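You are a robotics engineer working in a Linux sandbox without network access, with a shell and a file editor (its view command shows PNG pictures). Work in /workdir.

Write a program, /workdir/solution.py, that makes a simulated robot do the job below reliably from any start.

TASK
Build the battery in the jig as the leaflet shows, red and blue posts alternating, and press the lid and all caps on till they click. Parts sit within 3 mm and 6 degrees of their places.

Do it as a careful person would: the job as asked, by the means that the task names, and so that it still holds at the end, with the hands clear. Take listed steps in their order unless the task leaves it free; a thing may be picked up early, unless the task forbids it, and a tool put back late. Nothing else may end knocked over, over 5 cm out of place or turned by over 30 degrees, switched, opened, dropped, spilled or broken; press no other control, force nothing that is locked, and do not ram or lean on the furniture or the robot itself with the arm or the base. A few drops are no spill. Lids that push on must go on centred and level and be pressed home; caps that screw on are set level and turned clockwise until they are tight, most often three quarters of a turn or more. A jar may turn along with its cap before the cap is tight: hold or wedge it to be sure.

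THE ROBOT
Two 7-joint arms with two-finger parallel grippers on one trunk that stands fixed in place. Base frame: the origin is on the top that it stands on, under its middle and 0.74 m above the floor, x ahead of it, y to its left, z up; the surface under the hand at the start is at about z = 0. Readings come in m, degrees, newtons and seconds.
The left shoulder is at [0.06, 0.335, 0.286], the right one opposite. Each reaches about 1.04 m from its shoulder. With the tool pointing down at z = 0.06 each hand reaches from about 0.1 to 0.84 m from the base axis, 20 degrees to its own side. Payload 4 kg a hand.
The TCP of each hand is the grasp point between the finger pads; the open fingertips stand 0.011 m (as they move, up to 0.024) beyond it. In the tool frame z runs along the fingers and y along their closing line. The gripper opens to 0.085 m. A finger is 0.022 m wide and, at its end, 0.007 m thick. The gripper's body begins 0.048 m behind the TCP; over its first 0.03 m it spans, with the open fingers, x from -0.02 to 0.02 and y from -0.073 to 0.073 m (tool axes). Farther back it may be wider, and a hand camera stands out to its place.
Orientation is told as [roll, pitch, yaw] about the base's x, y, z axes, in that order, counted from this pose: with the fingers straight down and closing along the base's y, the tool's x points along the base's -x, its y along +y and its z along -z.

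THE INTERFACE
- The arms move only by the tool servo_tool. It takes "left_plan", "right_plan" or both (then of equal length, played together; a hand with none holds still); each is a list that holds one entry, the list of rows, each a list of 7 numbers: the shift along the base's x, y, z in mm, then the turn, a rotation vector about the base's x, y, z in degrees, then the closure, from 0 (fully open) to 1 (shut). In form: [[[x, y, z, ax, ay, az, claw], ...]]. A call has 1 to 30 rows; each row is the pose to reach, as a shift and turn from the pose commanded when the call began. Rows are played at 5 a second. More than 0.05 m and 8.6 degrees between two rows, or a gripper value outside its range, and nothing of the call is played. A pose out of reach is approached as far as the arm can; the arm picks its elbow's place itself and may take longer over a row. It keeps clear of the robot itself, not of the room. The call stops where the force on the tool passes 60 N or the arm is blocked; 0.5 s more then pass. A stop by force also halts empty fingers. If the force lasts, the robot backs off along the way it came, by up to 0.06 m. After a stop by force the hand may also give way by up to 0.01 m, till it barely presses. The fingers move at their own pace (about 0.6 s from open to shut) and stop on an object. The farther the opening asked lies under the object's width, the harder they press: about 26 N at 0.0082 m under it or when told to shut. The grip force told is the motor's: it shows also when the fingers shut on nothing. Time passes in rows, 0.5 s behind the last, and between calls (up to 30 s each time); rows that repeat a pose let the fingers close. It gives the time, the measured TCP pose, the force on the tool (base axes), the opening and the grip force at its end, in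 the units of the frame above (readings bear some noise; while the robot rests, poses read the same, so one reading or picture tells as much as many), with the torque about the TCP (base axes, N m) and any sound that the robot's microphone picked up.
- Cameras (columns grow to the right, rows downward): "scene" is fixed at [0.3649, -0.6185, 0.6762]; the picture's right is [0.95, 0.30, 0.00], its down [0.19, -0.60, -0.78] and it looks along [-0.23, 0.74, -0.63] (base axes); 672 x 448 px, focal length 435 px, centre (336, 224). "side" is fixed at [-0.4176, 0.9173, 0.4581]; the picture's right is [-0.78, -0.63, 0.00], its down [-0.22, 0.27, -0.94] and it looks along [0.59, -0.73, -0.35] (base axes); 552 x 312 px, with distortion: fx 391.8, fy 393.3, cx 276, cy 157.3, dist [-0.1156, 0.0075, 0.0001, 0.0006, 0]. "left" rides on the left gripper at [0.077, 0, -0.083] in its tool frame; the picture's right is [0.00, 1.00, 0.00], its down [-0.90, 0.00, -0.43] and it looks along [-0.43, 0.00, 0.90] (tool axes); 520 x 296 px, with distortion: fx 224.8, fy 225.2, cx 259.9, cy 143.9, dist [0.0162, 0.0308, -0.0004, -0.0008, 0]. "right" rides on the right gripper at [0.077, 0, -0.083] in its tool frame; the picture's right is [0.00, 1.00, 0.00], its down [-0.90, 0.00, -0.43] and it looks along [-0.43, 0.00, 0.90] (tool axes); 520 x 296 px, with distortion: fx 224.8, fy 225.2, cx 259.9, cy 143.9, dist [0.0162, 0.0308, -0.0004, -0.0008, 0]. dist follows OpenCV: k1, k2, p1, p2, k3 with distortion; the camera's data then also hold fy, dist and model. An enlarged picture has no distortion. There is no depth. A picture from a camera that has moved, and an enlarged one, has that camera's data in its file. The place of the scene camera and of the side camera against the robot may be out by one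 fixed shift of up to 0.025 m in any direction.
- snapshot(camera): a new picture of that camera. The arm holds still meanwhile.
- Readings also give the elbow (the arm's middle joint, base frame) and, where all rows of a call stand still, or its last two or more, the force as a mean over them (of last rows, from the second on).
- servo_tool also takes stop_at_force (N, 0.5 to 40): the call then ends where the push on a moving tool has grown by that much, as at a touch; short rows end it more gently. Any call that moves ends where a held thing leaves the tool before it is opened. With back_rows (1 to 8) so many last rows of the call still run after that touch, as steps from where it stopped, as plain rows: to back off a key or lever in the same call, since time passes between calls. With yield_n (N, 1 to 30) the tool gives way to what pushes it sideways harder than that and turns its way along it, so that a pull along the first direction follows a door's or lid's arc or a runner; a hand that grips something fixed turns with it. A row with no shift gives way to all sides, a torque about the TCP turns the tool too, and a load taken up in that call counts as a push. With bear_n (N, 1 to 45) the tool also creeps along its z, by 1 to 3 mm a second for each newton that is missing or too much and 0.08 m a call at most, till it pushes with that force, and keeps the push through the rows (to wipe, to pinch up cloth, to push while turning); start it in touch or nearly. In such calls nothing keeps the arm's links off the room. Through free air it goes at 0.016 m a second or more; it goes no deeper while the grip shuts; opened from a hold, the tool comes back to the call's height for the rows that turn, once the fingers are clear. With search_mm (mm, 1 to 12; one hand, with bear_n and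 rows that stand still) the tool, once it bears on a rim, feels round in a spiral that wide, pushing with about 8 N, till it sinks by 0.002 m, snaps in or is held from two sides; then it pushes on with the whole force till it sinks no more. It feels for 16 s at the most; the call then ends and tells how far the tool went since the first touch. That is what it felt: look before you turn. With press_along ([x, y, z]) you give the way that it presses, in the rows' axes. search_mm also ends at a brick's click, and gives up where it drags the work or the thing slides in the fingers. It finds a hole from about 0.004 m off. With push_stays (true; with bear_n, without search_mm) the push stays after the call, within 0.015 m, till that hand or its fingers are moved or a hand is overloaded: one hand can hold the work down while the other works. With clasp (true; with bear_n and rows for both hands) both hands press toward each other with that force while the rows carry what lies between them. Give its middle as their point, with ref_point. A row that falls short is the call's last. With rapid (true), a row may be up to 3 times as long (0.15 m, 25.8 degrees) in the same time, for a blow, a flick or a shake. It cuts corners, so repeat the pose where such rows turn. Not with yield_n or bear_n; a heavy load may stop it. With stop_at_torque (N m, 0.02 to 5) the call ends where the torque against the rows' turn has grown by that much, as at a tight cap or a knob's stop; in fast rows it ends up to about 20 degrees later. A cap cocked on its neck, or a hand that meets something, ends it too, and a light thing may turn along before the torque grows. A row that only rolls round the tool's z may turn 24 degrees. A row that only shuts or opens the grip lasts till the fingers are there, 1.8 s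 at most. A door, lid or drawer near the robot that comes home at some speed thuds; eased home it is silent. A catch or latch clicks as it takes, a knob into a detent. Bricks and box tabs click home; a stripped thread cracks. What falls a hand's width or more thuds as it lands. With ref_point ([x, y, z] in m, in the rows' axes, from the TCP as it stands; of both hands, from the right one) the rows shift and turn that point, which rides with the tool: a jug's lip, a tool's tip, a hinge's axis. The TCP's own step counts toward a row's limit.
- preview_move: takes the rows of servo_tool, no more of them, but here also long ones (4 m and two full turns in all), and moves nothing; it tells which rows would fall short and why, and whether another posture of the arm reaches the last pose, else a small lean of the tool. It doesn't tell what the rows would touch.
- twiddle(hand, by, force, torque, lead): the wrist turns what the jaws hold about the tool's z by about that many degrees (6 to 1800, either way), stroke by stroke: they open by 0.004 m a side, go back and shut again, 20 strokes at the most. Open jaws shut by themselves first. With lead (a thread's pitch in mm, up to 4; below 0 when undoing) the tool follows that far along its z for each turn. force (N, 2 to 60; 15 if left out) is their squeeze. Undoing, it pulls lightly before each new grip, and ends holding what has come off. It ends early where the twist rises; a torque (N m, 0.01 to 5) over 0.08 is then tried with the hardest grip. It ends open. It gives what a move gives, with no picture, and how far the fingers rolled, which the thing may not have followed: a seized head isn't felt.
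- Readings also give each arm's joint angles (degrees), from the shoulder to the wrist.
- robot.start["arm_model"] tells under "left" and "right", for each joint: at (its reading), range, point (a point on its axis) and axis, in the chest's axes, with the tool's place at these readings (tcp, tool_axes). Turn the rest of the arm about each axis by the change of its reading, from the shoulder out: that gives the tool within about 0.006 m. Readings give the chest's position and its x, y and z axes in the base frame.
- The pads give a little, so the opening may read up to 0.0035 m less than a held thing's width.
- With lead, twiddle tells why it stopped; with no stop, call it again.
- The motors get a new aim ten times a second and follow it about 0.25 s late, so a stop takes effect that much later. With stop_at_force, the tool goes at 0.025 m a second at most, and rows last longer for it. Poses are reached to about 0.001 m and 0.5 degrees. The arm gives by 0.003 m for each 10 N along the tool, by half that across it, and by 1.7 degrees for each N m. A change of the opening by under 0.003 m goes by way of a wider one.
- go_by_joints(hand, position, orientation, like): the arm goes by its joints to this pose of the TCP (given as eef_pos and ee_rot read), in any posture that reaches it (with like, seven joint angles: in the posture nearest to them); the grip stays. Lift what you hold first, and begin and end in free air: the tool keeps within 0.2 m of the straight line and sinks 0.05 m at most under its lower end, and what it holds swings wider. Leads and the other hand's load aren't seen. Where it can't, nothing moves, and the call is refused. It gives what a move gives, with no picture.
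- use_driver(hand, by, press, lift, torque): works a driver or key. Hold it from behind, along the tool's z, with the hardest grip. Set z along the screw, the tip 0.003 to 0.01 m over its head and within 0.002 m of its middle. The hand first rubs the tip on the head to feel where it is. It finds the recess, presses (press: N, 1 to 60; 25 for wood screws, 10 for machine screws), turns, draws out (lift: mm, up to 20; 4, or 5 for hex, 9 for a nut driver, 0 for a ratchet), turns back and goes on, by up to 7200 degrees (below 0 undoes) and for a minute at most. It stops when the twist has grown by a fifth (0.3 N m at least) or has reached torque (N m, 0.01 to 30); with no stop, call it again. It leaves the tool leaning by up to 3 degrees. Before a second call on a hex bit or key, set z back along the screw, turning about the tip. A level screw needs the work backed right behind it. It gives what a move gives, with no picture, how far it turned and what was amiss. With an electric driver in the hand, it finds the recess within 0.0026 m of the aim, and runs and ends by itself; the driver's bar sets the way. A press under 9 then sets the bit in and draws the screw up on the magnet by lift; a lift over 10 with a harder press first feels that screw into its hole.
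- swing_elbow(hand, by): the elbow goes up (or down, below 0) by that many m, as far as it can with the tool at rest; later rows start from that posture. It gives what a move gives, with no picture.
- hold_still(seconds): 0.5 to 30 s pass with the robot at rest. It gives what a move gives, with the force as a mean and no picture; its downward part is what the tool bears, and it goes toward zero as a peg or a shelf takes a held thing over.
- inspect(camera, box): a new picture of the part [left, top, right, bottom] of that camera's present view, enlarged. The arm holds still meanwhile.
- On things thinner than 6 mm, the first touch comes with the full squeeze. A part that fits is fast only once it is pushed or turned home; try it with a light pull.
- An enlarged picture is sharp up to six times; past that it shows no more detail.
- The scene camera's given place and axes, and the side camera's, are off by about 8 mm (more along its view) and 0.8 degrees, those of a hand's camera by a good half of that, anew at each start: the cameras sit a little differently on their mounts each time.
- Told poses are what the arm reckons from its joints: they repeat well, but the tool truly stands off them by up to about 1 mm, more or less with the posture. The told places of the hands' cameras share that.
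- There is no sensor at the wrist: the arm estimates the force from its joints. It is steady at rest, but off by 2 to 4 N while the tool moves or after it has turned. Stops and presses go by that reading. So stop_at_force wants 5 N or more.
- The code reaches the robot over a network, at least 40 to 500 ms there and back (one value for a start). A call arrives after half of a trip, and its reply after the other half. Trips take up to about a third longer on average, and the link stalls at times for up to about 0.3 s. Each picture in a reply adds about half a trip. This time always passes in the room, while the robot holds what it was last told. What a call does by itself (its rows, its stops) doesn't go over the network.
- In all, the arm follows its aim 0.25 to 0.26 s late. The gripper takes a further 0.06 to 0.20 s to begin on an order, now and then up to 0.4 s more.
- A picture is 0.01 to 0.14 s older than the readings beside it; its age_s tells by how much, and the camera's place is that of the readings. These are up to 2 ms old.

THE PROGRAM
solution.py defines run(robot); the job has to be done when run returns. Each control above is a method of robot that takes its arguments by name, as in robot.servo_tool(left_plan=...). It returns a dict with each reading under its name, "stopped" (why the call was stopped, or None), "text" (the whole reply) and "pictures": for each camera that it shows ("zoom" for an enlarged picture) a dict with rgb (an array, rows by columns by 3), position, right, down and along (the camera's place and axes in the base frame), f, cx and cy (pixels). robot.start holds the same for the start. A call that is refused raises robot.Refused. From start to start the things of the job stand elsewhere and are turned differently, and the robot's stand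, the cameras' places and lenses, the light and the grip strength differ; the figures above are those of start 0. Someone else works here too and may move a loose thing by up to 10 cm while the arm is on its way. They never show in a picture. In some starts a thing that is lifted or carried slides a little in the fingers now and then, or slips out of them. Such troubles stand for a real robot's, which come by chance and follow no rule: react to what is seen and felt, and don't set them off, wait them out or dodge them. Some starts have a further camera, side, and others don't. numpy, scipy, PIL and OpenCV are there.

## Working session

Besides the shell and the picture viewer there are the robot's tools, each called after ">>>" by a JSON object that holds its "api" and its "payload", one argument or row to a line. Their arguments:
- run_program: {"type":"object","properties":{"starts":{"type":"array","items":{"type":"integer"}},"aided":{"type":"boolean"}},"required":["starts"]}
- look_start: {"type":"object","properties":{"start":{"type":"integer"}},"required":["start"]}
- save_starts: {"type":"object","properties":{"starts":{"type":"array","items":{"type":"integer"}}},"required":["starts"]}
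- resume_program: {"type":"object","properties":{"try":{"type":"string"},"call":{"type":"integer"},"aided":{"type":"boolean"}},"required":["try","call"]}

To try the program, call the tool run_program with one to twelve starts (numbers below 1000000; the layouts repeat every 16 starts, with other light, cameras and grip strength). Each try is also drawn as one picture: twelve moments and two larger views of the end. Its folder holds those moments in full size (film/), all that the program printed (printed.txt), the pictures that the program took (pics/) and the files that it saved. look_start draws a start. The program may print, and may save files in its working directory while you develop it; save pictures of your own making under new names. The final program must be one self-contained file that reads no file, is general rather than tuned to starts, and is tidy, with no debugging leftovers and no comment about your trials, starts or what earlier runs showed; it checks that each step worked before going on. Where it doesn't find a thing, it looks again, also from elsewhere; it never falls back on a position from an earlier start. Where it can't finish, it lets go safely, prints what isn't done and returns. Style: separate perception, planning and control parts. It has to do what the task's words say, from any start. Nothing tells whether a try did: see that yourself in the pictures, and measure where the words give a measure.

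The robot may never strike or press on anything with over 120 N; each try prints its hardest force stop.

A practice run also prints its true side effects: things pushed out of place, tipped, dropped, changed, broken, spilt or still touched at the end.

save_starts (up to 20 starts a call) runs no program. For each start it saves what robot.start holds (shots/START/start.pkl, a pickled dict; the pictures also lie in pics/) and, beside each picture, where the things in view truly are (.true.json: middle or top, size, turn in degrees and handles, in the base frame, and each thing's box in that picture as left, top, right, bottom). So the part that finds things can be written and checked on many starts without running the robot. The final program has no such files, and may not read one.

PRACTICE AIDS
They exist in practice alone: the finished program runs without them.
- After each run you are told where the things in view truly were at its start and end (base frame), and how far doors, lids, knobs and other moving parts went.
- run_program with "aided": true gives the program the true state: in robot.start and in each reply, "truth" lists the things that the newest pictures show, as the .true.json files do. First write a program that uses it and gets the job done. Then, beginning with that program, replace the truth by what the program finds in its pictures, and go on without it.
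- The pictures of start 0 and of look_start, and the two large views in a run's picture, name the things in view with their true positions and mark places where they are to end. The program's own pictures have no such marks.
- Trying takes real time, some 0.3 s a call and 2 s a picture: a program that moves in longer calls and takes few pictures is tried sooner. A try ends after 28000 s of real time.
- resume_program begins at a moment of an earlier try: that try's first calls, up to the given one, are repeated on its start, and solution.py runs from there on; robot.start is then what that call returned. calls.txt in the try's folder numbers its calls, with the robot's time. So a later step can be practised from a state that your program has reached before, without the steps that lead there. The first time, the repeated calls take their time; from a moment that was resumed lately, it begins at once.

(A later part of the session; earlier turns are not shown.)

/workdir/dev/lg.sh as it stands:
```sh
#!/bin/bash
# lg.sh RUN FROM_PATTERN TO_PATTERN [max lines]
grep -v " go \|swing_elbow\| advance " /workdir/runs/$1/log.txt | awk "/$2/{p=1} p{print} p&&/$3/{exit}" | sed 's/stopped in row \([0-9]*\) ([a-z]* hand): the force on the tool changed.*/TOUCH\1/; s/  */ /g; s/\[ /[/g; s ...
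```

>>> {"api": "run_program", "payload": {
  "starts": [43,49,32,51,54,55,56,57,59,60,61,62]
}}

```text
start 43: the program ran to its end; ended at 1975 s after 909 calls; force stops 0; side effects: nb vent1 on the floor; picture: runs/028_start43/film.png
truly, at the start (base frame, m): plate group middle [0.17, 0.61, 0.05], turned -90.0 degrees; plate group middle [0.17, 0.562, 0.05], turned -90.0 degrees; plate group middle [0.17, 0.514, 0.05], turned -90.0 degrees; plate group middle [0.17, 0.466, 0.05], turned -90.0 degrees; plate group middle [0.17, 0.418, 0.05], turned -90.0 degrees; plate group middle [0.17, 0.37, 0.05], turned -90.0 degrees; cell link middle [0.091, 0.119, 0.005], turned -157.0 degrees; cell link middle [0.057, 0.232, 0.005], turned 0.0 degrees; cell link middle [0.333, 0.268, 0.005], turned 128.0 degrees; cell link middle [0.048, 0.173, 0.005], turned -140.0 degrees; cell link middle [0.295, 0.331, 0.005], turned -20.0 degrees; battery lid middle [0.269, -0.124, 0.02], turned -90.0 degrees; vent cap middle [0.355, -0.065, 0.011], turned -101.0 degrees; vent cap middle [-0.003, -0.217, 0.011], turned 115.0 degrees; vent cap middle [0.305, 0.158, 0.011], turned 94.0 degrees; vent cap middle [0.037, -0.194, 0.011], turned 68.0 degrees
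truly, at the end (base frame, m): plate group middle [0.2, 0.261, 0.055], turned -90.0 degrees; plate group middle [0.2, 0.212, 0.055], turned -90.0 degrees; plate group middle [0.2, 0.163, 0.055], turned -89.0 degrees; plate group middle [0.2, 0.237, 0.055], turned 90.0 degrees; plate group middle [0.2, 0.188, 0.055], turned 91.0 degrees; plate group middle [0.201, 0.139, 0.055], turned 90.0 degrees; cell link middle [0.223, 0.25, 0.091], turned 90.0 degrees; cell link middle [0.221, 0.2, 0.091], turned -88.0 degrees; cell link middle [0.178, 0.225, 0.091], turned -90.0 degrees; battery lid middle [0.2, 0.2, 0.097], turned -90.0 degrees; vent cap middle [0.206, 0.212, 0.118], turned -69.0 degrees; vent cap middle [0.206, 0.237, 0.118], turned 154.0 degrees; vent cap middle [0.206, 0.188, 0.118], turned 111.0 degrees; vent cap middle [0.207, 0.163, 0.118], turned -96.0 degrees; vent cap middle [0.206, 0.261, 0.118], turned -126.0 degrees; red terminal cover middle [0.227, -0.257, 0.009], turned 142.0 degrees
plate group in cell 3: a plate group has slipped out of the fingers
cell link 2-3: a cell link has slipped out of the fingers
vent cap of cell 5: a vent cap has slipped out of the fingers
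Stopped: no vent cap is to be seen.
Not done: vent cap of cell 6, red terminal cap, blue terminal cap.

start 49: the program ran to its end; ended at 1365 s after 638 calls; force stops 0; side effects: none; picture: runs/028_start49/film.png
truly, at the start (base frame, m): plate group middle [0.17, 0.41, 0.05], turned -90.0 degrees; plate group middle [0.17, 0.362, 0.05], turned -90.0 degrees; plate group middle [0.17, 0.314, 0.05], turned -90.0 degrees; plate group middle [0.17, 0.266, 0.05], turned -90.0 degrees; plate group middle [0.17, 0.218, 0.05], turned -90.0 degrees; plate group middle [0.17, 0.17, 0.05], turned -90.0 degrees; cell link middle [0.286, -0.135, 0.012], turned -90.0 degrees; cell link middle [0.169, -0.219, 0.005], turned -176.0 degrees; cell link middle [0.479, -0.245, 0.005], turned 63.0 degrees; cell link middle [0.197, -0.311, 0.005], turned 133.0 degrees; cell link middle [0.058, -0.093, 0.005], turned 15.0 degrees; battery lid middle [0.27, -0.335, 0.02], turned -90.0 degrees; vent cap middle [0.163, -0.132, 0.014], turned -86.0 degrees; vent cap middle [0.112, -0.235, 0.011], turned -117.0 degrees; vent cap middle [0.031, -0.463, 0.011], turned 153.0 degrees; vent cap middle [0.197, -0.255, 0.011], turned 175.0 degrees
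truly, at the end (base frame, m): plate group middle [0.2, -0.061, 0.055], turned 90.0 degrees; plate group middle [0.2, 0.036, 0.055], turned 90.0 degrees; plate group middle [0.2, -0.012, 0.055], turned 90.0 degrees; plate group middle [0.2, -0.037, 0.055], turned -90.0 degrees; plate group middle [0.199, 0.011, 0.055], turned -90.0 degrees; plate group middle [0.2, 0.06, 0.055], turned -90.0 degrees; cell link middle [0.222, -0.001, 0.091], turned 90.0 degrees; cell link middle [0.178, -0.024, 0.091], turned 90.0 degrees; cell link middle [0.223, 0.049, 0.091], turned 89.0 degrees; cell link middle [0.222, -0.049, 0.091], turned 89.0 degrees; cell link middle [0.177, 0.024, 0.091], turned 89.0 degrees; battery lid middle [0.2, 0.0, 0.097], turned -90.0 degrees; vent cap middle [0.206, -0.037, 0.118], turned -70.0 degrees; vent cap middle [0.206, 0.012, 0.118], turned 138.0 degrees; vent cap middle [0.206, -0.013, 0.118], turned -38.0 degrees; vent cap middle [0.206, 0.061, 0.118], turned -172.0 degrees
plate group in cell 2: a plate group has slipped out of the fingers
vent cap of cell 4: a vent cap has slipped out of the fingers
vent cap of cell 5: a vent cap has gone
The battery is built.

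start 32: the program ran to its end; ended at 1371 s after 597 calls; force stops 0; side effects: none; picture: runs/028_start32/film.png
truly, at the start (base frame, m): plate group middle [0.17, 0.61, 0.05], turned -90.0 degrees; plate group middle [0.17, 0.562, 0.05], turned -90.0 degrees; plate group middle [0.17, 0.514, 0.05], turned -90.0 degrees; plate group middle [0.17, 0.466, 0.05], turned -90.0 degrees; plate group middle [0.17, 0.418, 0.05], turned -90.0 degrees; plate group middle [0.17, 0.37, 0.05], turned -90.0 degrees; cell link middle [0.304, 0.122, 0.005], turned 37.0 degrees; cell link middle [0.307, -0.021, 0.005], turned -125.0 degrees; cell link middle [0.047, 0.212, 0.005], turned -150.0 degrees; cell link middle [0.05, 0.097, 0.005], turned -166.0 degrees; cell link middle [0.166, 0.032, 0.017], turned 108.0 degrees; battery lid middle [0.314, -0.179, 0.02], turned -76.0 degrees; vent cap middle [0.008, 0.154, 0.011], turned 88.0 degrees; vent cap middle [0.161, -0.302, 0.011], turned 94.0 degrees; vent cap middle [0.366, 0.043, 0.011], turned 80.0 degrees; vent cap middle [0.114, 0.133, 0.011], turned 164.0 degrees
truly, at the end (base frame, m): plate group middle [0.2, 0.261, 0.055], turned -90.0 degrees; plate group middle [0.2, 0.212, 0.055], turned -89.0 degrees; plate group middle [0.2, 0.163, 0.055], turned -90.0 degrees; plate group middle [0.199, 0.238, 0.055], turned 90.0 degrees; plate group middle [0.2, 0.188, 0.055], turned 91.0 degrees; plate group middle [0.201, 0.139, 0.055], turned 90.0 degrees; cell link middle [0.223, 0.201, 0.091], turned -90.0 degrees; cell link middle [0.222, 0.249, 0.091], turned 91.0 degrees; cell link middle [0.178, 0.175, 0.091], turned 90.0 degrees; cell link middle [0.223, 0.152, 0.091], turned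 91.0 degrees; battery lid middle [0.2, 0.2, 0.097], turned -90.0 degrees; vent cap middle [0.206, 0.237, 0.118], turned 68.0 degrees; vent cap middle [0.206, 0.139, 0.118], turned -155.0 degrees; vent cap middle [0.206, 0.164, 0.118], turned 170.0 degrees; vent cap middle [0.206, 0.213, 0.118], turned 102.0 degrees; vent cap middle [0.206, 0.188, 0.118], turned 81.0 degrees
plate group in cell 6: a plate group has slipped out of the fingers
plate group in cell 6: a plate group is not where it was
vent cap of cell 6: a vent cap was held badly and has been set down
The battery is built.

start 51: the program ran to its end; ended at 1276 s after 526 calls; force stops 0; side effects: none; picture: runs/028_start51/film.png
truly, at the start (base frame, m): plate group middle [0.17, 0.31, 0.05], turned -90.0 degrees; plate group middle [0.17, 0.262, 0.05], turned -90.0 degrees; plate group middle [0.17, 0.214, 0.05], turned -90.0 degrees; plate group middle [0.17, 0.166, 0.05], turned -90.0 degrees; plate group middle [0.17, 0.118, 0.05], turned -90.0 degrees; plate group middle [0.17, 0.07, 0.05], turned -90.0 degrees; cell link middle [0.016, -0.223, 0.005], turned 172.0 degrees; cell link middle [0.154, 0.031, 0.005], turned 1.0 degrees; cell link middle [0.255, -0.581, 0.005], turned -89.0 degrees; cell link middle [0.289, 0.054, 0.005], turned 147.0 degrees; cell link middle [0.101, -0.086, 0.005], turned 72.0 degrees; battery lid middle [0.371, -0.459, 0.02], turned -177.0 degrees; vent cap middle [0.179, -0.304, 0.017], turned -3.0 degrees; vent cap middle [0.086, -0.193, 0.011], turned -81.0 degrees; vent cap middle [0.019, -0.566, 0.011], turned -28.0 degrees; vent cap middle [0.09, -0.152, 0.011], turned -127.0 degrees
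truly, at the end (base frame, m): plate group middle [0.2, -0.162, 0.055], turned 90.0 degrees; plate group middle [0.199, -0.112, 0.055], turned 90.0 degrees; plate group middle [0.2, -0.064, 0.055], turned 90.0 degrees; plate group middle [0.199, -0.137, 0.055], turned -90.0 degrees; plate group middle [0.199, -0.087, 0.055], turned -90.0 degrees; plate group middle [0.199, -0.039, 0.055], turned -90.0 degrees; cell link middle [0.222, -0.148, 0.091], turned -89.0 degrees; cell link middle [0.178, -0.076, 0.091], turned -90.0 degrees; cell link middle [0.22, -0.099, 0.091], turned 90.0 degrees; cell link middle [0.222, -0.052, 0.091], turned 91.0 degrees; cell link middle [0.178, -0.125, 0.091], turned 91.0 degrees; battery lid middle [0.2, -0.1, 0.097], turned -90.0 degrees; vent cap middle [0.206, -0.088, 0.118], turned -52.0 degrees; vent cap middle [0.206, -0.064, 0.118], turned -136.0 degrees; vent cap middle [0.206, -0.113, 0.118], turned 118.0 degrees; vent cap middle [0.206, -0.162, 0.118], turned -85.0 degrees
cell link 5-6: a cell link has gone
vent cap of cell 6: the right arm finds no way
The battery is built.

start 54: the program ran to its end; ended at 1297 s after 563 calls; force stops 0; side effects: none; picture: runs/028_start54/film.png
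truly, at the start (base frame, m): plate group middle [0.17, 0.21, 0.05], turned -90.0 degrees; plate group middle [0.17, 0.162, 0.05], turned -90.0 degrees; plate group middle [0.17, 0.114, 0.05], turned -90.0 degrees; plate group middle [0.17, 0.066, 0.05], turned -90.0 degrees; plate group middle [0.17, 0.018, 0.05], turned -90.0 degrees; plate group middle [0.17, -0.03, 0.05], turned -90.0 degrees; cell link middle [0.32, -0.31, 0.005], turned 168.0 degrees; cell link middle [0.164, -0.426, 0.005], turned 155.0 degrees; cell link middle [0.074, -0.141, 0.005], turned -59.0 degrees; cell link middle [0.317, -0.199, 0.005], turned -122.0 degrees; cell link middle [0.042, -0.246, 0.005], turned -94.0 degrees; battery lid middle [0.334, -0.56, 0.02], turned -68.0 degrees; vent cap middle [0.026, -0.171, 0.011], turned 165.0 degrees; vent cap middle [0.203, -0.631, 0.011], turned 95.0 degrees; vent cap middle [0.139, -0.684, 0.011], turned -153.0 degrees; vent cap middle [0.028, -0.627, 0.011], turned 14.0 degrees
truly, at the end (base frame, m): plate group middle [0.2, -0.262, 0.055], turned 90.0 degrees; plate group middle [0.2, -0.212, 0.055], turned 90.0 degrees; plate group middle [0.2, -0.163, 0.055], turned 90.0 degrees; plate group middle [0.2, -0.237, 0.055], turned -90.0 degrees; plate group middle [0.201, -0.188, 0.055], turned -90.0 degrees; plate group middle [0.201, -0.139, 0.055], turned -90.0 degrees; cell link middle [0.223, -0.201, 0.091], turned 89.0 degrees; cell link middle [0.178, -0.226, 0.091], turned 89.0 degrees; cell link middle [0.223, -0.151, 0.091], turned -91.0 degrees; cell link middle [0.223, -0.25, 0.091], turned -90.0 degrees; cell link middle [0.178, -0.175, 0.091], turned -90.0 degrees; battery lid middle [0.201, -0.2, 0.097], turned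 -90.0 degrees; vent cap middle [0.207, -0.139, 0.118], turned -169.0 degrees; vent cap middle [0.207, -0.188, 0.118], turned 143.0 degrees; vent cap middle [0.207, -0.163, 0.118], turned 85.0 degrees; vent cap middle [0.206, -0.212, 0.118], turned 85.0 degrees
plate group in cell 3: a plate group has slipped out of the fingers
plate group in cell 5: a plate group has slipped out of the fingers
plate group in cell 6: the part came down on something
plate group in cell 6: a plate group has slipped out of the fingers
vent cap of cell 6: a vent cap is not where it was
The battery is built.

start 55: the program ran to its end; ended at 999 s after 480 calls; force stops 0; side effects: none; picture: runs/028_start55/film.png
truly, at the start (base frame, m): plate group middle [0.17, 0.21, 0.05], turned -90.0 degrees; plate group middle [0.17, 0.162, 0.05], turned -90.0 degrees; plate group middle [0.17, 0.114, 0.05], turned -90.0 degrees; plate group middle [0.17, 0.066, 0.05], turned -90.0 degrees; plate group middle [0.17, 0.018, 0.05], turned -90.0 degrees; plate group middle [0.17, -0.03, 0.05], turned -90.0 degrees; cell link middle [0.19, -0.576, 0.005], turned 109.0 degrees; cell link middle [0.116, -0.094, 0.01], turned -57.0 degrees; cell link middle [0.315, -0.28, 0.005], turned -79.0 degrees; cell link middle [0.052, -0.183, 0.005], turned -2.0 degrees; cell link middle [0.202, -0.49, 0.005], turned -90.0 degrees; battery lid middle [0.275, -0.522, 0.02], turned -88.0 degrees; vent cap middle [0.088, -0.252, 0.011], turned -155.0 degrees; vent cap middle [0.048, -0.691, 0.011], turned -89.0 degrees; vent cap middle [0.102, -0.416, 0.011], turned -148.0 degrees; vent cap middle [0.436, -0.515, 0.011], turned -85.0 degrees
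truly, at the end (base frame, m): plate group middle [0.2, -0.262, 0.055], turned 90.0 degrees; plate group middle [0.2, -0.212, 0.055], turned 90.0 degrees; plate group middle [0.201, -0.164, 0.055], turned 90.0 degrees; plate group middle [0.2, -0.237, 0.055], turned -90.0 degrees; plate group middle [0.199, -0.187, 0.055], turned -90.0 degrees; plate group middle [0.2, -0.139, 0.055], turned -90.0 degrees; cell link middle [0.179, -0.225, 0.091], turned -90.0 degrees; cell link middle [0.222, -0.25, 0.091], turned -91.0 degrees; cell link middle [0.223, -0.151, 0.091], turned 91.0 degrees; cell link middle [0.178, -0.176, 0.091], turned 89.0 degrees; battery lid middle [0.2, -0.2, 0.097], turned -90.0 degrees; vent cap middle [0.206, -0.237, 0.118], turned 56.0 degrees; vent cap middle [0.206, -0.188, 0.118], turned -18.0 degrees; vent cap middle [0.206, -0.212, 0.118], turned -34.0 degrees; vent cap middle [0.206, -0.163, 0.118], turned -54.0 degrees; vent cap middle [0.206, -0.139, 0.118], turned -175.0 degrees
plate group in cell 6: the part came down on something
The battery is built.

start 56: the program ran to its end; ended at 1503 s after 568 calls; force stops 0; side effects: none; picture: runs/028_start56/film.png
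truly, at the start (base frame, m): plate group middle [0.17, 0.61, 0.05], turned -90.0 degrees; plate group middle [0.17, 0.562, 0.05], turned -90.0 degrees; plate group middle [0.17, 0.514, 0.05], turned -90.0 degrees; plate group middle [0.17, 0.466, 0.05], turned -90.0 degrees; plate group middle [0.17, 0.418, 0.05], turned -90.0 degrees; plate group middle [0.17, 0.37, 0.05], turned -90.0 degrees; cell link middle [0.023, -0.202, 0.005], turned -153.0 degrees; cell link middle [0.307, 0.201, 0.005], turned -87.0 degrees; cell link middle [0.004, -0.148, 0.005], turned -37.0 degrees; cell link middle [0.154, -0.254, 0.008], turned -80.0 degrees; cell link middle [0.353, -0.059, 0.005], turned 155.0 degrees; battery lid middle [0.375, -0.213, 0.02], turned 10.0 degrees; vent cap middle [0.263, 0.033, 0.017], turned -71.0 degrees; vent cap middle [0.057, 0.193, 0.011], turned -100.0 degrees; vent cap middle [0.224, -0.065, 0.011], turned 27.0 degrees; vent cap middle [0.004, 0.115, 0.011], turned 114.0 degrees
truly, at the end (base frame, m): plate group middle [0.2, 0.262, 0.055], turned -90.0 degrees; plate group middle [0.2, 0.213, 0.055], turned -91.0 degrees; plate group middle [0.201, 0.164, 0.055], turned -90.0 degrees; plate group middle [0.2, 0.237, 0.055], turned 90.0 degrees; plate group middle [0.201, 0.189, 0.055], turned 90.0 degrees; plate group middle [0.201, 0.139, 0.055], turned 90.0 degrees; cell link middle [0.222, 0.201, 0.091], turned 91.0 degrees; cell link middle [0.179, 0.177, 0.091], turned -90.0 degrees; cell link middle [0.223, 0.152, 0.091], turned 92.0 degrees; cell link middle [0.179, 0.226, 0.091], turned 90.0 degrees; cell link middle [0.222, 0.249, 0.091], turned -90.0 degrees; battery lid middle [0.2, 0.2, 0.097], turned -90.0 degrees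; vent cap middle [0.206, 0.188, 0.118], turned -58.0 degrees; vent cap middle [0.206, 0.237, 0.118], turned -139.0 degrees; vent cap middle [0.206, 0.163, 0.118], turned 47.0 degrees; vent cap middle [0.206, 0.212, 0.118], turned 83.0 degrees
cell link 4-5: a cell link has slipped out of the fingers
The battery is built.

start 57: the program ran to its end; ended at 1184 s after 505 calls; force stops 0; side effects: none; picture: runs/028_start57/film.png
truly, at the start (base frame, m): plate group middle [0.17, 0.31, 0.05], turned -90.0 degrees; plate group middle [0.17, 0.262, 0.05], turned -90.0 degrees; plate group middle [0.17, 0.214, 0.05], turned -90.0 degrees; plate group middle [0.17, 0.166, 0.05], turned -90.0 degrees; plate group middle [0.17, 0.118, 0.05], turned -90.0 degrees; plate group middle [0.17, 0.07, 0.05], turned -90.0 degrees; cell link middle [0.144, -0.225, 0.008], turned 172.0 degrees; cell link middle [0.307, 0.057, 0.005], turned -12.0 degrees; cell link middle [0.042, -0.127, 0.005], turned -58.0 degrees; cell link middle [0.225, -0.232, 0.008], turned 178.0 degrees; cell link middle [0.32, -0.098, 0.005], turned -60.0 degrees; battery lid middle [0.348, -0.52, 0.02], turned 120.0 degrees; vent cap middle [0.281, -0.163, 0.011], turned 149.0 degrees; vent cap middle [0.024, -0.461, 0.011], turned 4.0 degrees; vent cap middle [0.347, -0.232, 0.011], turned 98.0 degrees; vent cap middle [0.139, -0.307, 0.017], turned 99.0 degrees
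truly, at the end (base frame, m): plate group middle [0.2, -0.162, 0.055], turned 90.0 degrees; plate group middle [0.2, -0.112, 0.055], turned 91.0 degrees; plate group middle [0.2, -0.063, 0.055], turned 90.0 degrees; plate group middle [0.199, -0.137, 0.055], turned -90.0 degrees; plate group middle [0.201, -0.088, 0.055], turned -90.0 degrees; plate group middle [0.2, -0.039, 0.055], turned -90.0 degrees; cell link middle [0.178, -0.124, 0.091], turned 90.0 degrees; cell link middle [0.222, -0.051, 0.091], turned -90.0 degrees; cell link middle [0.222, -0.1, 0.091], turned -90.0 degrees; cell link middle [0.178, -0.076, 0.091], turned 90.0 degrees; cell link middle [0.222, -0.149, 0.091], turned -90.0 degrees; battery lid middle [0.201, -0.1, 0.097], turned -90.0 degrees; vent cap middle [0.207, -0.039, 0.118], turned 150.0 degrees; vent cap middle [0.207, -0.137, 0.118], turned -156.0 degrees; vent cap middle [0.207, -0.162, 0.118], turned 139.0 degrees; vent cap middle [0.207, -0.113, 0.118], turned 25.0 degrees
cell link 4-5: the left arm cannot reach that far
vent cap of cell 1: a vent cap has gone
The battery is built.

start 59: the program ran to its end; ended at 1620 s after 619 calls; force stops 0; side effects: none; picture: runs/028_start59/film.png
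truly, at the start (base frame, m): plate group middle [0.17, 0.61, 0.05], turned -90.0 degrees; plate group middle [0.17, 0.562, 0.05], turned -90.0 degrees; plate group middle [0.17, 0.514, 0.05], turned -90.0 degrees; plate group middle [0.17, 0.466, 0.05], turned -90.0 degrees; plate group middle [0.17, 0.418, 0.05], turned -90.0 degrees; plate group middle [0.17, 0.37, 0.05], turned -90.0 degrees; cell link middle [0.091, 0.119, 0.005], turned -157.0 degrees; cell link middle [0.057, 0.232, 0.005], turned 0.0 degrees; cell link middle [0.333, 0.268, 0.005], turned 128.0 degrees; cell link middle [0.048, 0.173, 0.005], turned -140.0 degrees; cell link middle [0.295, 0.331, 0.005], turned -20.0 degrees; battery lid middle [0.269, -0.124, 0.02], turned -90.0 degrees; vent cap middle [0.355, -0.065, 0.011], turned -101.0 degrees; vent cap middle [-0.003, -0.217, 0.011], turned 115.0 degrees; vent cap middle [0.305, 0.158, 0.011], turned 94.0 degrees; vent cap middle [0.037, -0.194, 0.011], turned 68.0 degrees
truly, at the end (base frame, m): plate group middle [0.199, 0.261, 0.055], turned -90.0 degrees; plate group middle [0.2, 0.213, 0.055], turned -90.0 degrees; plate group middle [0.2, 0.164, 0.055], turned -90.0 degrees; plate group middle [0.199, 0.237, 0.055], turned 90.0 degrees; plate group middle [0.2, 0.188, 0.055], turned 90.0 degrees; plate group middle [0.201, 0.139, 0.055], turned 90.0 degrees; cell link middle [0.222, 0.152, 0.091], turned 90.0 degrees; cell link middle [0.177, 0.176, 0.091], turned -89.0 degrees; cell link middle [0.222, 0.249, 0.091], turned 90.0 degrees; cell link middle [0.222, 0.201, 0.091], turned -90.0 degrees; cell link middle [0.178, 0.224, 0.091], turned 90.0 degrees; battery lid middle [0.2, 0.2, 0.097], turned -90.0 degrees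; vent cap middle [0.206, 0.213, 0.118], turned -71.0 degrees; vent cap middle [0.206, 0.139, 0.118], turned -156.0 degrees; vent cap middle [0.206, 0.237, 0.118], turned 145.0 degrees; vent cap middle [0.206, 0.164, 0.118], turned 145.0 degrees
plate group in cell 4: a plate group has slipped out of the fingers
plate group in cell 6: a plate group has slipped out of the fingers
cell link 2-3: a cell link has slipped out of the fingers
cell link 2-3: the fingers met something on their way to the part
cell link 2-3: the fingers met something on their way to the part
The battery is built.

start 60: the program ran to its end; ended at 1319 s after 540 calls; force stops 0; side effects: none; picture: runs/028_start60/film.png
truly, at the start (base frame, m): plate group middle [0.17, 0.21, 0.05], turned -90.0 degrees; plate group middle [0.17, 0.162, 0.05], turned -90.0 degrees; plate group middle [0.17, 0.114, 0.05], turned -90.0 degrees; plate group middle [0.17, 0.066, 0.05], turned -90.0 degrees; plate group middle [0.17, 0.018, 0.05], turned -90.0 degrees; plate group middle [0.17, -0.03, 0.05], turned -90.0 degrees; cell link middle [0.244, -0.375, 0.019], turned 46.0 degrees; cell link middle [0.199, -0.503, 0.005], turned 46.0 degrees; cell link middle [0.168, -0.32, 0.008], turned -171.0 degrees; cell link middle [0.0, -0.573, 0.005], turned 135.0 degrees; cell link middle [0.358, -0.267, 0.005], turned 175.0 degrees; battery lid middle [0.338, -0.509, 0.02], turned -175.0 degrees; vent cap middle [0.094, -0.22, 0.011], turned 147.0 degrees; vent cap middle [0.039, -0.196, 0.011], turned 107.0 degrees; vent cap middle [0.019, -0.674, 0.011], turned 125.0 degrees; vent cap middle [0.124, -0.73, 0.011], turned -98.0 degrees
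truly, at the end (base frame, m): plate group middle [0.199, -0.261, 0.055], turned 90.0 degrees; plate group middle [0.2, -0.212, 0.055], turned 90.0 degrees; plate group middle [0.199, -0.163, 0.055], turned 90.0 degrees; plate group middle [0.2, -0.237, 0.055], turned -90.0 degrees; plate group middle [0.199, -0.188, 0.055], turned -89.0 degrees; plate group middle [0.2, -0.139, 0.055], turned -90.0 degrees; cell link middle [0.222, -0.2, 0.091], turned 90.0 degrees; cell link middle [0.178, -0.176, 0.091], turned -90.0 degrees; cell link middle [0.178, -0.225, 0.091], turned 90.0 degrees; cell link middle [0.222, -0.249, 0.091], turned -90.0 degrees; cell link middle [0.222, -0.152, 0.091], turned -90.0 degrees; battery lid middle [0.2, -0.201, 0.097], turned -90.0 degrees; vent cap middle [0.206, -0.262, 0.118], turned 172.0 degrees; vent cap middle [0.206, -0.164, 0.118], turned 144.0 degrees; vent cap middle [0.206, -0.213, 0.118], turned -153.0 degrees; vent cap middle [0.206, -0.189, 0.118], turned 17.0 degrees
plate group in cell 6: a plate group has slipped out of the fingers
plate group in cell 6: a plate group has slipped out of the fingers
plate group in cell 6: a plate group has slipped out of the fingers
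cell link 2-3: a cell link has gone
The battery is built.

start 61: the program ran to its end; ended at 981 s after 448 calls; force stops 0; side effects: none; picture: runs/028_start61/film.png
truly, at the start (base frame, m): plate group middle [0.17, 0.31, 0.05], turned -90.0 degrees; plate group middle [0.17, 0.262, 0.05], turned -90.0 degrees; plate group middle [0.17, 0.214, 0.05], turned -90.0 degrees; plate group middle [0.17, 0.166, 0.05], turned -90.0 degrees; plate group middle [0.17, 0.118, 0.05], turned -90.0 degrees; plate group middle [0.17, 0.07, 0.05], turned -90.0 degrees; cell link middle [0.295, -0.335, 0.005], turned 68.0 degrees; cell link middle [0.078, -0.14, 0.005], turned 63.0 degrees; cell link middle [0.219, 0.019, 0.01], turned -45.0 degrees; cell link middle [0.022, -0.145, 0.005], turned -113.0 degrees; cell link middle [0.302, 0.06, 0.005], turned -51.0 degrees; battery lid middle [0.392, -0.447, 0.02], turned 19.0 degrees; vent cap middle [0.237, -0.362, 0.011], turned -156.0 degrees; vent cap middle [0.135, -0.274, 0.017], turned 97.0 degrees; vent cap middle [0.022, -0.4, 0.011], turned -32.0 degrees; vent cap middle [0.266, -0.47, 0.011], turned 129.0 degrees
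truly, at the end (base frame, m): plate group middle [0.2, -0.161, 0.055], turned 90.0 degrees; plate group middle [0.2, -0.112, 0.055], turned 90.0 degrees; plate group middle [0.2, -0.062, 0.055], turned 90.0 degrees; plate group middle [0.2, -0.137, 0.055], turned -90.0 degrees; plate group middle [0.201, -0.087, 0.055], turned -90.0 degrees; plate group middle [0.201, -0.039, 0.055], turned -91.0 degrees; cell link middle [0.223, -0.099, 0.091], turned 89.0 degrees; cell link middle [0.179, -0.075, 0.091], turned 90.0 degrees; cell link middle [0.223, -0.051, 0.091], turned -90.0 degrees; battery lid middle [0.2, -0.1, 0.097], turned -90.0 degrees; vent cap middle [0.206, -0.038, 0.118], turned -155.0 degrees; vent cap middle [0.206, -0.136, 0.118], turned 118.0 degrees; vent cap middle [0.206, -0.161, 0.118], turned 148.0 degrees; vent cap middle [0.206, -0.112, 0.118], turned -139.0 degrees; vent cap middle [0.206, -0.063, 0.118], turned 73.0 degrees; vent cap middle [0.206, -0.087, 0.118], turned 122.0 degrees
The battery is built.

start 62: the program ran to its end; ended at 1218 s after 486 calls; force stops 0; side effects: none; picture: runs/028_start62/film.png
truly, at the start (base frame, m): plate group middle [0.17, 0.31, 0.05], turned -90.0 degrees; plate group middle [0.17, 0.262, 0.05], turned -90.0 degrees; plate group middle [0.17, 0.214, 0.05], turned -90.0 degrees; plate group middle [0.17, 0.166, 0.05], turned -90.0 degrees; plate group middle [0.17, 0.118, 0.05], turned -90.0 degrees; plate group middle [0.17, 0.07, 0.05], turned -90.0 degrees; cell link middle [0.307, -0.257, 0.013], turned 157.0 degrees; cell link middle [0.134, -0.066, 0.013], turned -90.0 degrees; cell link middle [0.369, -0.478, 0.005], turned 136.0 degrees; cell link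 middle [0.033, -0.086, 0.005], turned 55.0 degrees; cell link middle [0.087, -0.585, 0.005], turned -17.0 degrees; battery lid middle [0.269, -0.419, 0.02], turned -90.0 degrees; vent cap middle [0.302, -0.151, 0.011], turned -57.0 degrees; vent cap middle [0.086, -0.063, 0.011], turned 21.0 degrees; vent cap middle [0.018, -0.221, 0.011], turned -60.0 degrees; vent cap middle [0.157, -0.219, 0.009], turned -3.0 degrees
truly, at the end (base frame, m): plate group middle [0.201, -0.161, 0.055], turned 90.0 degrees; plate group middle [0.2, -0.113, 0.055], turned 90.0 degrees; plate group middle [0.201, -0.064, 0.055], turned 90.0 degrees; plate group middle [0.2, -0.137, 0.055], turned -90.0 degrees; plate group middle [0.201, -0.088, 0.055], turned -90.0 degrees; plate group middle [0.2, -0.039, 0.055], turned -90.0 degrees; cell link middle [0.223, -0.051, 0.091], turned 90.0 degrees; cell link middle [0.177, -0.125, 0.091], turned 91.0 degrees; cell link middle [0.222, -0.101, 0.091], turned -90.0 degrees; cell link middle [0.222, -0.149, 0.091], turned 90.0 degrees; cell link middle [0.178, -0.075, 0.091], turned 90.0 degrees; battery lid middle [0.2, -0.1, 0.097], turned -90.0 degrees; vent cap middle [0.206, -0.063, 0.118], turned -101.0 degrees; vent cap middle [0.206, -0.136, 0.118], turned -18.0 degrees; vent cap middle [0.206, -0.087, 0.118], turned 88.0 degrees; vent cap middle [0.206, -0.161, 0.118], turned -72.0 degrees
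cell link 4-5: a cell link is not where it was
The battery is built.
```

```bash
cd /workdir && grep -n "slipped" runs/028_start43/log.txt | head; W=175 bash dev/lg.sh 028_start43 "DONE vent cap of cell 4" "DONE vent cap of cell 5" 45
```

```text
155:373s #172 __init__ TROUBLE a plate group has slipped out of the fingers 
385:915s #378 __init__ TROUBLE a cell link has slipped out of the fingers 
554:1251s #529 __init__ TROUBLE a vent cap has slipped out of the fingers 
1234s #522 fill DONE vent cap of cell 4 clicks 5 cpu 1.9
1234s #522 take left vent cap [-4.1 -216.1 11.0 yaw -122.2 tilt 0.0] w 18 lean 15 in tool [-9.2 0. 25.1]
1240s #524 refit vent cap sup 1.00 [-3.4 -215.9 11.0 yaw -122.2 tilt 0.1] moved [0.6 0.2 0. ] [0.1 0. 0. ] 
1245s #526 set_fingers 0.0 -> 18.0 F [-0.5, -0.1, -0.7] 
1247s #527 put left seat [205.4 163.7 116.8 yaw -15.0 tilt 0.0] lean 15
1250s #528 reply [0.1148, -0.0864, 0.1625] F [0.2, 0.1, 0.3] w 0.0 heard: thud | stopped in row 10 (left hand): the held thing left the tool; the commanded pose is now the mea
1251s #529 TROUBLE a vent cap has slipped out of the fingers 
1275s #544 find_small yellow [-71. -151. 12.] views [540, 542, 544] none 
1369s #601 find_small yellow [-54. -166. 12.] views [592, 597, 601] none 
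1380s #607 find_small yellow [-80. 115. 12.] views [603, 605, 607] none 
1380s #607 take left vent cap [85.7 -186.5 16.1 yaw 97.1 tilt 10.8] w 18 lean 5 in tool [-9.2 -0. 25.1]
1401s #614 refit vent cap sup 0.89 [87.2 -187.6 16.2 yaw 97.1 tilt 10.8] moved [1.5 -1.1 0.1] [-1.7 0.6 -0.5] 
1401s #614 take left vent cap [87.2 -187.6 16.2 yaw 107.2 tilt 10.8] w 18 lean 11 in tool [-1.2 0. 27.6]
1404s #616 refit vent cap sup 0.93 [86.9 -187.1 16.3 yaw 107.2 tilt 10.8] moved [-0.3 0.5 0.1] [1.6 -1.3 0.4] 
1404s #616 take left vent cap [86.9 -187.1 16.3 yaw 95.9 tilt 10.8] w 18 lean 5 in tool [-9.2 0. 25.1]
1406s #618 refit vent cap sup 0.91 [86.9 -187.4 16.4 yaw 95.9 tilt 10.7] moved [-0.1 -0.3 0.1] [-0.6 0.2 -0.2] 
1411s #620 set_fingers 0.0 -> 18.0 F [2.0, 1.5, 1.6] 
1414s #621 put left bench [260.0 -96.3 15.0 yaw 105.0 tilt 0.0] lean 15
1420s #623 refit held vent cap sup 0.91 [259.6 -96.6 49.3 yaw 105.1 tilt 0.8] moved [-1.1 -0.1 0.2] [0.4 -0.2 0.1] 
1425s #625 reply [0.2605, -0.094, 0.0366] F [0.9, -0.4, 1.7] w 0.018 TOUCH11
1425s #625 lower off [0.5 -0.3 -4.7] 
1426s #626 set_fingers 27.0 -> 27.5 F [0.3, -0.7, 0.7] 
1428s #628 refit vent cap sup 1.00 [260.7 -96.6 11.1 yaw 105.0 tilt 0.1] moved [0.7 -0.2 0.1] [-0.1 0.1 -0. ] 
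1428s #628 take left vent cap [260.7 -96.6 11.0 yaw 105.0 tilt 0.0] w 18 lean 15 in tool [-9.2 0. 25.1]
1431s #630 refit vent cap sup 1.00 [260.7 -96.8 11.1 yaw 105.0 tilt 0.1] moved [0. -0.2 0.1] [-0.1 0. -0. ] 
1436s #632 set_fingers 0.0 -> 18.0 F [-0.9, 1.3, -0.8] 
1438s #633 put left seat [205.4 163.7 116.8 yaw 105.0 tilt 0.0] lean 15
1441s #635 refit held vent cap sup 1.00 [205.8 164.6 151.0 yaw 104.6 tilt 1.0] moved [0.8 0.1 0.1] [-0.5 0.6 -0.1] 
1441s #636 refit lid sup 0.96 [200.5 200.0 76.5 yaw 0.1 tilt 0.0] moved [1.1 -0.6 -0.5] [0. 0. -0.1] 
1446s #638 reply [0.2068, 0.1662, 0.1464] F [-0.4, 1.3, 1.3] w 0.018 TOUCH5
1446s #638 lower off [0.1 0.2 3.1] 
1448s #639 reply [0.2066, 0.1664, 0.1455] F [0.0, -0.5, 1.5] w 0.018 heard: snap | TOUCH10
1450s #640 set_fingers 27.0 -> 27.5 F [1.7, -0.5, 0.1] 
1451s #642 refit vent cap sup 1.00 [206.6 163.4 118.1 yaw 105.1 tilt 0.1] moved [0. 0.2 0.1] [-0.1 0.1 -0. ] 
1451s #642 fill DONE vent cap of cell 5 clicks 6 cpu 16.2
```

View /workdir/runs/028_start43/film.png

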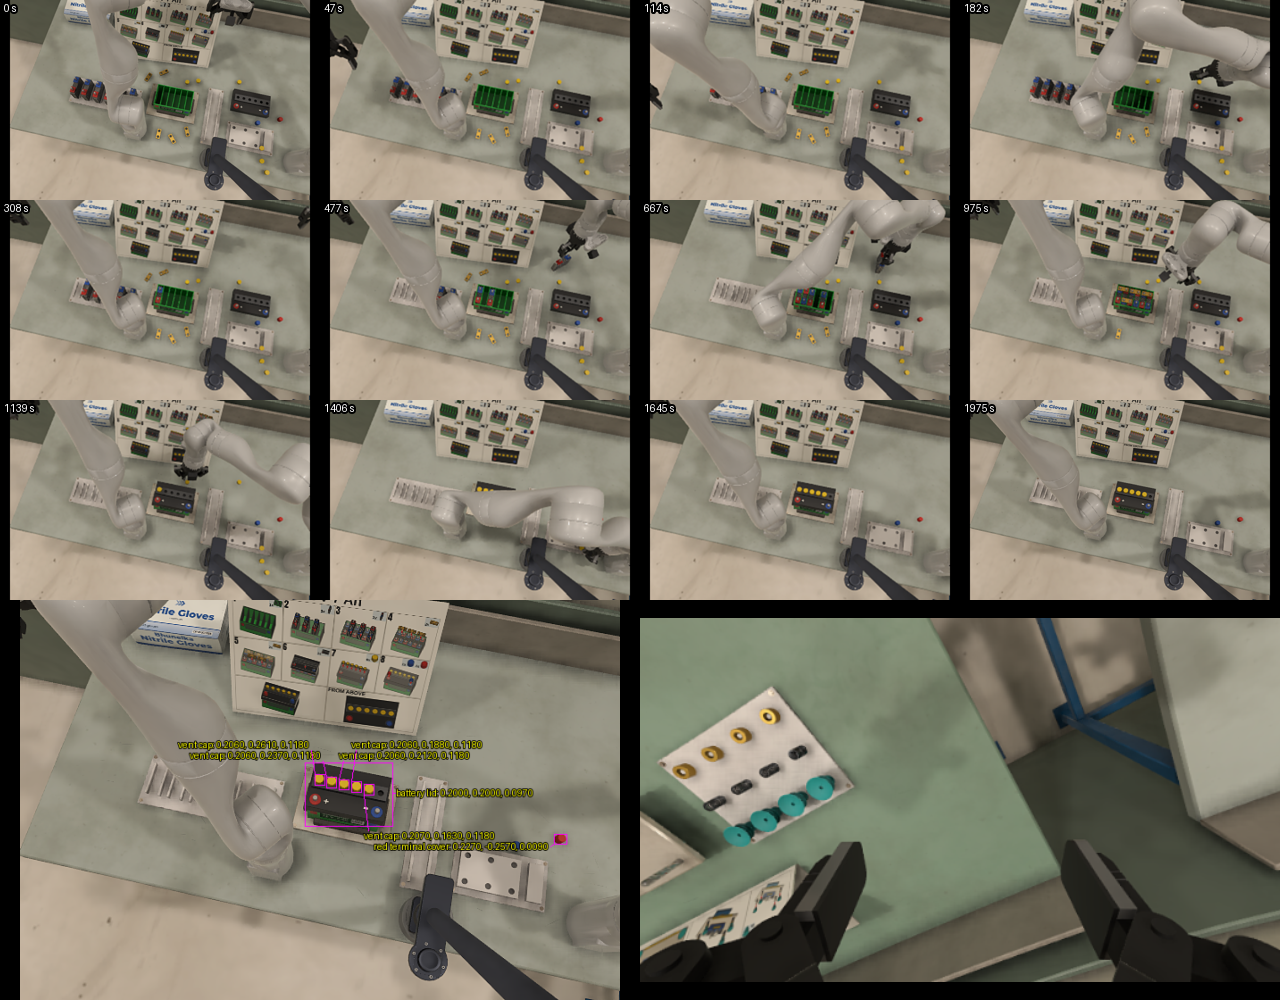

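```bash
cd /workdir && cat src/e_control.py
```

```text
# ======================================================================================================
# Control
# ======================================================================================================

FINGERS_DOWN = np.diag([-1.0, 1.0, -1.0])
CLICKS = {'snap': 1, 'click': 1, 'pop': -1}


class Trouble(Exception):
    """A step did not go as planned."""


class Lost(Trouble):
    """A part is not where it was believed to be."""

    def __init__(self, part, how):
        super().__init__(f'a {part.kind.name} {how}')
        self.part = part


class Arm:
    """The motions and readings of one arm. Its strain is how far the commanded place lies beyond the measured one."""

    def __init__(self, robot, side):
        self.robot, self.side = robot, side
        axes = robot.start['arm_model'][side]['point']
        self.chain = Chain(np.add(robot.start['chest position'], [*axes[0][:2], axes[1][2]]))
        self.opening = OPEN
        self.load, self.hold = None, None
        self.shunned, self.clicks = [], 0
        self.read(robot.start)
        self.camera = Camera(robot.start['pictures'][side], self.tool)

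    def read(self, reply):
        position, angles, elbow, self.joints, self.force, self.width = (
            reply[f'{self.side}_{name}']
            for name in ('eef_pos', 'ee_rot', 'elbow', 'joint angles', 'ft_force', 'grip_width'))
        self.tool = frame(position, Rotation.from_euler('xyz', angles, degrees=True).as_matrix() @ FINGERS_DOWN)
        self.elbow, self.strain = np.array(elbow), np.zeros(3)
        self.clicks += sum(value * str(reply.get('heard')).count(sound) for sound, value in CLICKS.items())
        return reply

    @property
    def posture(self):
        return self.chain.posture(self.tool, self.chain.outward * self.joints[6] / 2)

    def hand(self):
        """The boxes of the hand and of what it holds, in the tool's frame."""
        boxes = hand_boxes(min(self.width, OPEN), 0.0)
        return np.concatenate([boxes, placed(self.hold, self.load.kind.boxes)]) if self.load else boxes

    def body(self, pieces=None):
        return self.chain.body(self.tool, self.hand()[:pieces], self.elbow)

    def play(self, poses, **options):
        turns = Rotation.from_matrix(poses[:, :3, :3] @ self.tool[:3, :3].T).as_rotvec(degrees=True)
        closure = max(1 - self.opening / OPEN, 0)
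        rows = np.c_[(poses[:, :3, 3] - self.tool[:3, 3] - self.strain) / MM, turns, np.full(len(poses), closure)]
        reply = self.read(self.robot.servo_tool(**{f'{self.side}_plan': [rows.tolist()]}, **options))
        if 'stop_at_force' in options and not reply['stopped'] and norm(self.force) > 10:
            self.strain = poses[-1, :3, 3] - self.tool[:3, 3]
        if self.load and 'left the tool' in str(reply['stopped']):
            self.read(self.robot.hold_still(seconds=0.5))
        if self.load:
            self.load.pose = self.tool @ self.hold
            if self.width < 3 * MM:
                part, self.load = self.load, None
                raise Lost(part, 'has slipped out of the fingers')
        return reply

    def follow(self, way):
        """Moves along closely spaced poses, with a gentle start and end."""
        stride = 0.035 if self.load else 0.044
        effort = np.r_[0, np.cumsum(np.maximum(distance(way[1:], way[:-1]) / stride,
                                               turn_between(way[1:], way[:-1]) / 7.5) + 1e-9)]
        ends = np.linspace(0, effort[-1], int(effort[-1] / 22) + 2)
        for first, last in zip(ends, ends[1:]):
            count = int(last - first) + 1
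            marks = first + (last - first) * np.r_[(np.arange(count) + 0.5) / count, 1, 1]
            reply = self.play(way[np.minimum(np.searchsorted(effort, marks), len(way) - 1)])
            if reply['stopped'] or 'out of reach' in reply['text']:
                raise Trouble(f"the {self.side} arm was held up: {reply['stopped'] or 'out of reach'}")
            if last < ends[-1]:
                self.raise_elbow()

    def glide(self, pose):
        self.follow(between(self.tool, pose, np.linspace(0, 1, 200)))

    def feel(self, *poses, force=6.0, then_down=0.0):
        """Moves slowly through some poses, and on downwards more slowly still. Tells whether a touch ended that."""
        rows = []
        for a, b in zip((self.tool, *poses), poses):
            count = min(int(distance(a, b) / (5 * MM) + turn_between(a, b) / 4) + 1, 16 // len(poses))
            rows += list(between(a, b, np.arange(1, count + 1) / count))
        last = rows[-1] if rows else self.tool
        rows += [moved(last, -down * UP) for down in np.linspace(0, then_down, int(then_down / (1.6 * MM)) + 2)[1:]]
        reply = self.play(np.array(rows), stop_at_force=force)
        if 'out of reach' in reply['text']:
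            raise Trouble(f'the {self.side} arm cannot reach that far')
        return bool(reply['stopped'])

    def push(self, force):
        """Bears down, from a touch, so slowly that the force (N) is hardly overshot."""
        depths = np.linspace(0, 0.012 + 0.4 * MM * force, 31)[1:, None]
        self.play(moved(self.tool, -depths * UP), stop_at_force=min(force, 40))

    def feel_round(self, force):
        """Bears down and feels round for the hole or the post."""
        self.play(np.array([self.tool] * 3), bear_n=force, search_mm=4, press_along=[0, 0, -1])

    def set_fingers(self, opening):
        self.opening = opening
        self.play(np.array([self.tool] * 2))

    def let_go(self, opening):
        self.load = None
        self.set_fingers(opening)

    def set_down(self):
        """Lowers what the hand holds till it bears, lets go of it and draws back."""
        while self.tool[2, 3] > 0.01 and not self.feel(moved(self.tool, -0.06 * UP)):
            pass
        self.let_go(self.width + 0.015)
        self.glide(self.tool @ BACK @ BACK)

    def raise_elbow(self, beyond=30):
        """Brings the elbow back to the top where it has wandered."""
        if abs(self.joints[2]) > beyond and self.posture[1] > 8:
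            with contextlib.suppress(self.robot.Refused):
                self.read(self.robot.swing_elbow(hand=self.side, by=0.3))

    def unwind(self, pose):
        """Goes by the joints to the standard posture for a pose."""
        posture, sense = self.chain.posture(pose), self.chain.outward
        like = np.insert(posture * [-sense, 1, 1, sense, 1, sense], 2, 0.0)
        angles = Rotation.from_matrix(pose[:3, :3] @ FINGERS_DOWN).as_euler('xyz', degrees=True)
        self.read(self.robot.go_by_joints(hand=self.side, position=pose[:3, 3].tolist(),
                                          orientation=angles.tolist(), like=like.tolist()))

    def picture(self, point=None, radius=None):
        """The hand camera's whole view, or the part of it round a point."""
        half = middle = self.camera.size / 2
        if point is not None:
            (pixel,), (depth,) = self.camera.pixels(self.tool, point[None])
            ratio = norm(point - self.camera.lens(self.tool)[:3, 3]) / depth
            half = middle * np.clip(radius * ratio * self.camera.focal / depth / middle[1], 1 / 6, 1)
            middle = np.clip(pixel, half, self.camera.size - half)
        corners = np.rint(np.r_[middle - half, middle + half]).astype(int)
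        return self.robot.inspect(camera=self.side, box=corners.tolist())['pictures']['zoom']


class Pilot:
    """Moves the two arms round the things on the bench and round each other."""

    HIGH = 0.36

    def __init__(self, robot, bench):
        self.robot, self.bench = robot, bench
        self.arms = [Arm(robot, 'left'), Arm(robot, 'right')]
        self.busy = self.arms[0]

    @property
    def clicks(self):
        """How many parts have been heard to click home and not to come loose again."""
        return sum(arm.clicks for arm in self.arms)

    def other(self, arm):
        return self.arms[arm is self.arms[0]]

    def space(self, arm, *without, parked=True):
        """The arm's room, with the other arm parked or as it stands."""
        other = self.other(arm)
        body = other.chain.body(other.chain.parked(), OPEN_HAND) if parked else other.body()
        obstacles = np.concatenate([self.bench.boxes(arm.load, other.load, *without), self.bench.fence(), body])
        return Space(arm.chain, obstacles, arm.posture, arm.shunned)

    def spaces(self, *without):
        return [self.space(arm, *without) for arm in self.arms]

    def get_ready(self):
        for arm in self.arms:
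            if arm.tool[2, 3] < self.HIGH:
                arm.glide(moved(arm.tool, (self.HIGH - arm.tool[2, 3]) * UP))
            if arm.joints[1] > 0:
                arm.raise_elbow()
        for arm in self.arms:
            if abs(arm.joints[2]) > 30 or arm.chain.slack(arm.posture) < 0:
                arm.unwind(arm.chain.parked(-arm.chain.outward * np.clip(arm.joints[6], -120, 120)))

    def go(self, arm, goal):
        for last_try in (False, True):
            way = self.space(arm, parked=False).route(goal, arm.hand())
            if way is None and arm.tool[2, 3] < self.HIGH / 2:
                arm.feel(arm.tool @ BACK)
            if way is None:
                raise Trouble(f'the {arm.side} arm finds no way')
            try:
                arm.follow(way)
                return arm.raise_elbow()
            except Trouble as trouble:
                if last_try or 'out of reach' not in str(trouble):
                    raise
                arm.raise_elbow(beyond=5)

    def park(self, arm):
        goal = arm.chain.parked(-np.clip(arm.posture[5], -150, 150))
        if distance(arm.tool, goal) > 0.01:
            self.go(arm, goal)

    def travel(self, arm, goal):
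        """Takes an arm to a pose; the other one first parks if it is anywhere near the way."""
        chain, other = arm.chain, self.other(arm)
        elbows, tools = chain.forward(np.linspace(arm.posture, chain.posture(goal), 12))
        swept = np.concatenate([chain.links(elbows, tools), placed(tools, arm.hand())], 1)
        if gaps(swept, other.body()[len(COLUMN):], 0.15).min() < 0.15:
            self.park(other)
        self.busy = arm
        self.go(arm, goal)

    def reach_viewpoint(self, arm, tool):
        """Takes an open hand to a pose. Tells whether it got there."""
        arm.opening = OPEN
        with contextlib.suppress(Trouble), self.visit(arm, tool, tool):
            return True
        return False

    @contextlib.contextmanager
    def visit(self, arm, tool, start):
        """Takes an arm to the start of its work at a tool pose. On trouble it draws back there and shuns that pose."""
        arrived = False
        try:
            self.travel(arm, start)
            arrived = True
            yield
        except Trouble as trouble:
            if not isinstance(trouble, Lost):
                arm.shunned.append(tool)
            if arrived and distance(arm.tool, start) > 5 * MM:
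                arm.glide(start)
            raise

    def set_aside(self, arm):
        """Sets down a part, however it is held, at a roomy place if the arm gets to one. Gives the part."""
        part, space = arm.load, self.space(arm)
        tools = np.reshape([moved(ALL_ROUND @ frame(rotation=FINGERS_DOWN), point + 0.14 * UP)
                            for point in roomy_places(part.kind, self.bench, [space])], (-1, 4, 4))
        tools = tools[space.clearance(tools, arm.hand(), 0.02) > 0.01]
        with contextlib.suppress(Trouble):
            if len(tools):
                self.travel(arm, tools[arm.chain.seconds(arm.chain.posture(tools), space.now).argmin()])
        if arm.load:
            arm.set_down()
        return part

    def withdraw(self):
        """Sets down whatever is still held and takes the hands away."""
        for arm in sorted(self.arms, key=lambda arm: arm is not self.busy):
            with contextlib.suppress(Trouble, self.robot.Refused):
                if arm.load:
                    self.set_aside(arm)
            with contextlib.suppress(Trouble, self.robot.Refused):
                self.park(arm)

    def look(self, arm, point=None, radius=None):
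        robot = np.concatenate([arm.body(len(FINGERS)), self.other(arm).body()])
        return View(arm.picture(point, radius), arm.camera, arm.tool, robot)
```

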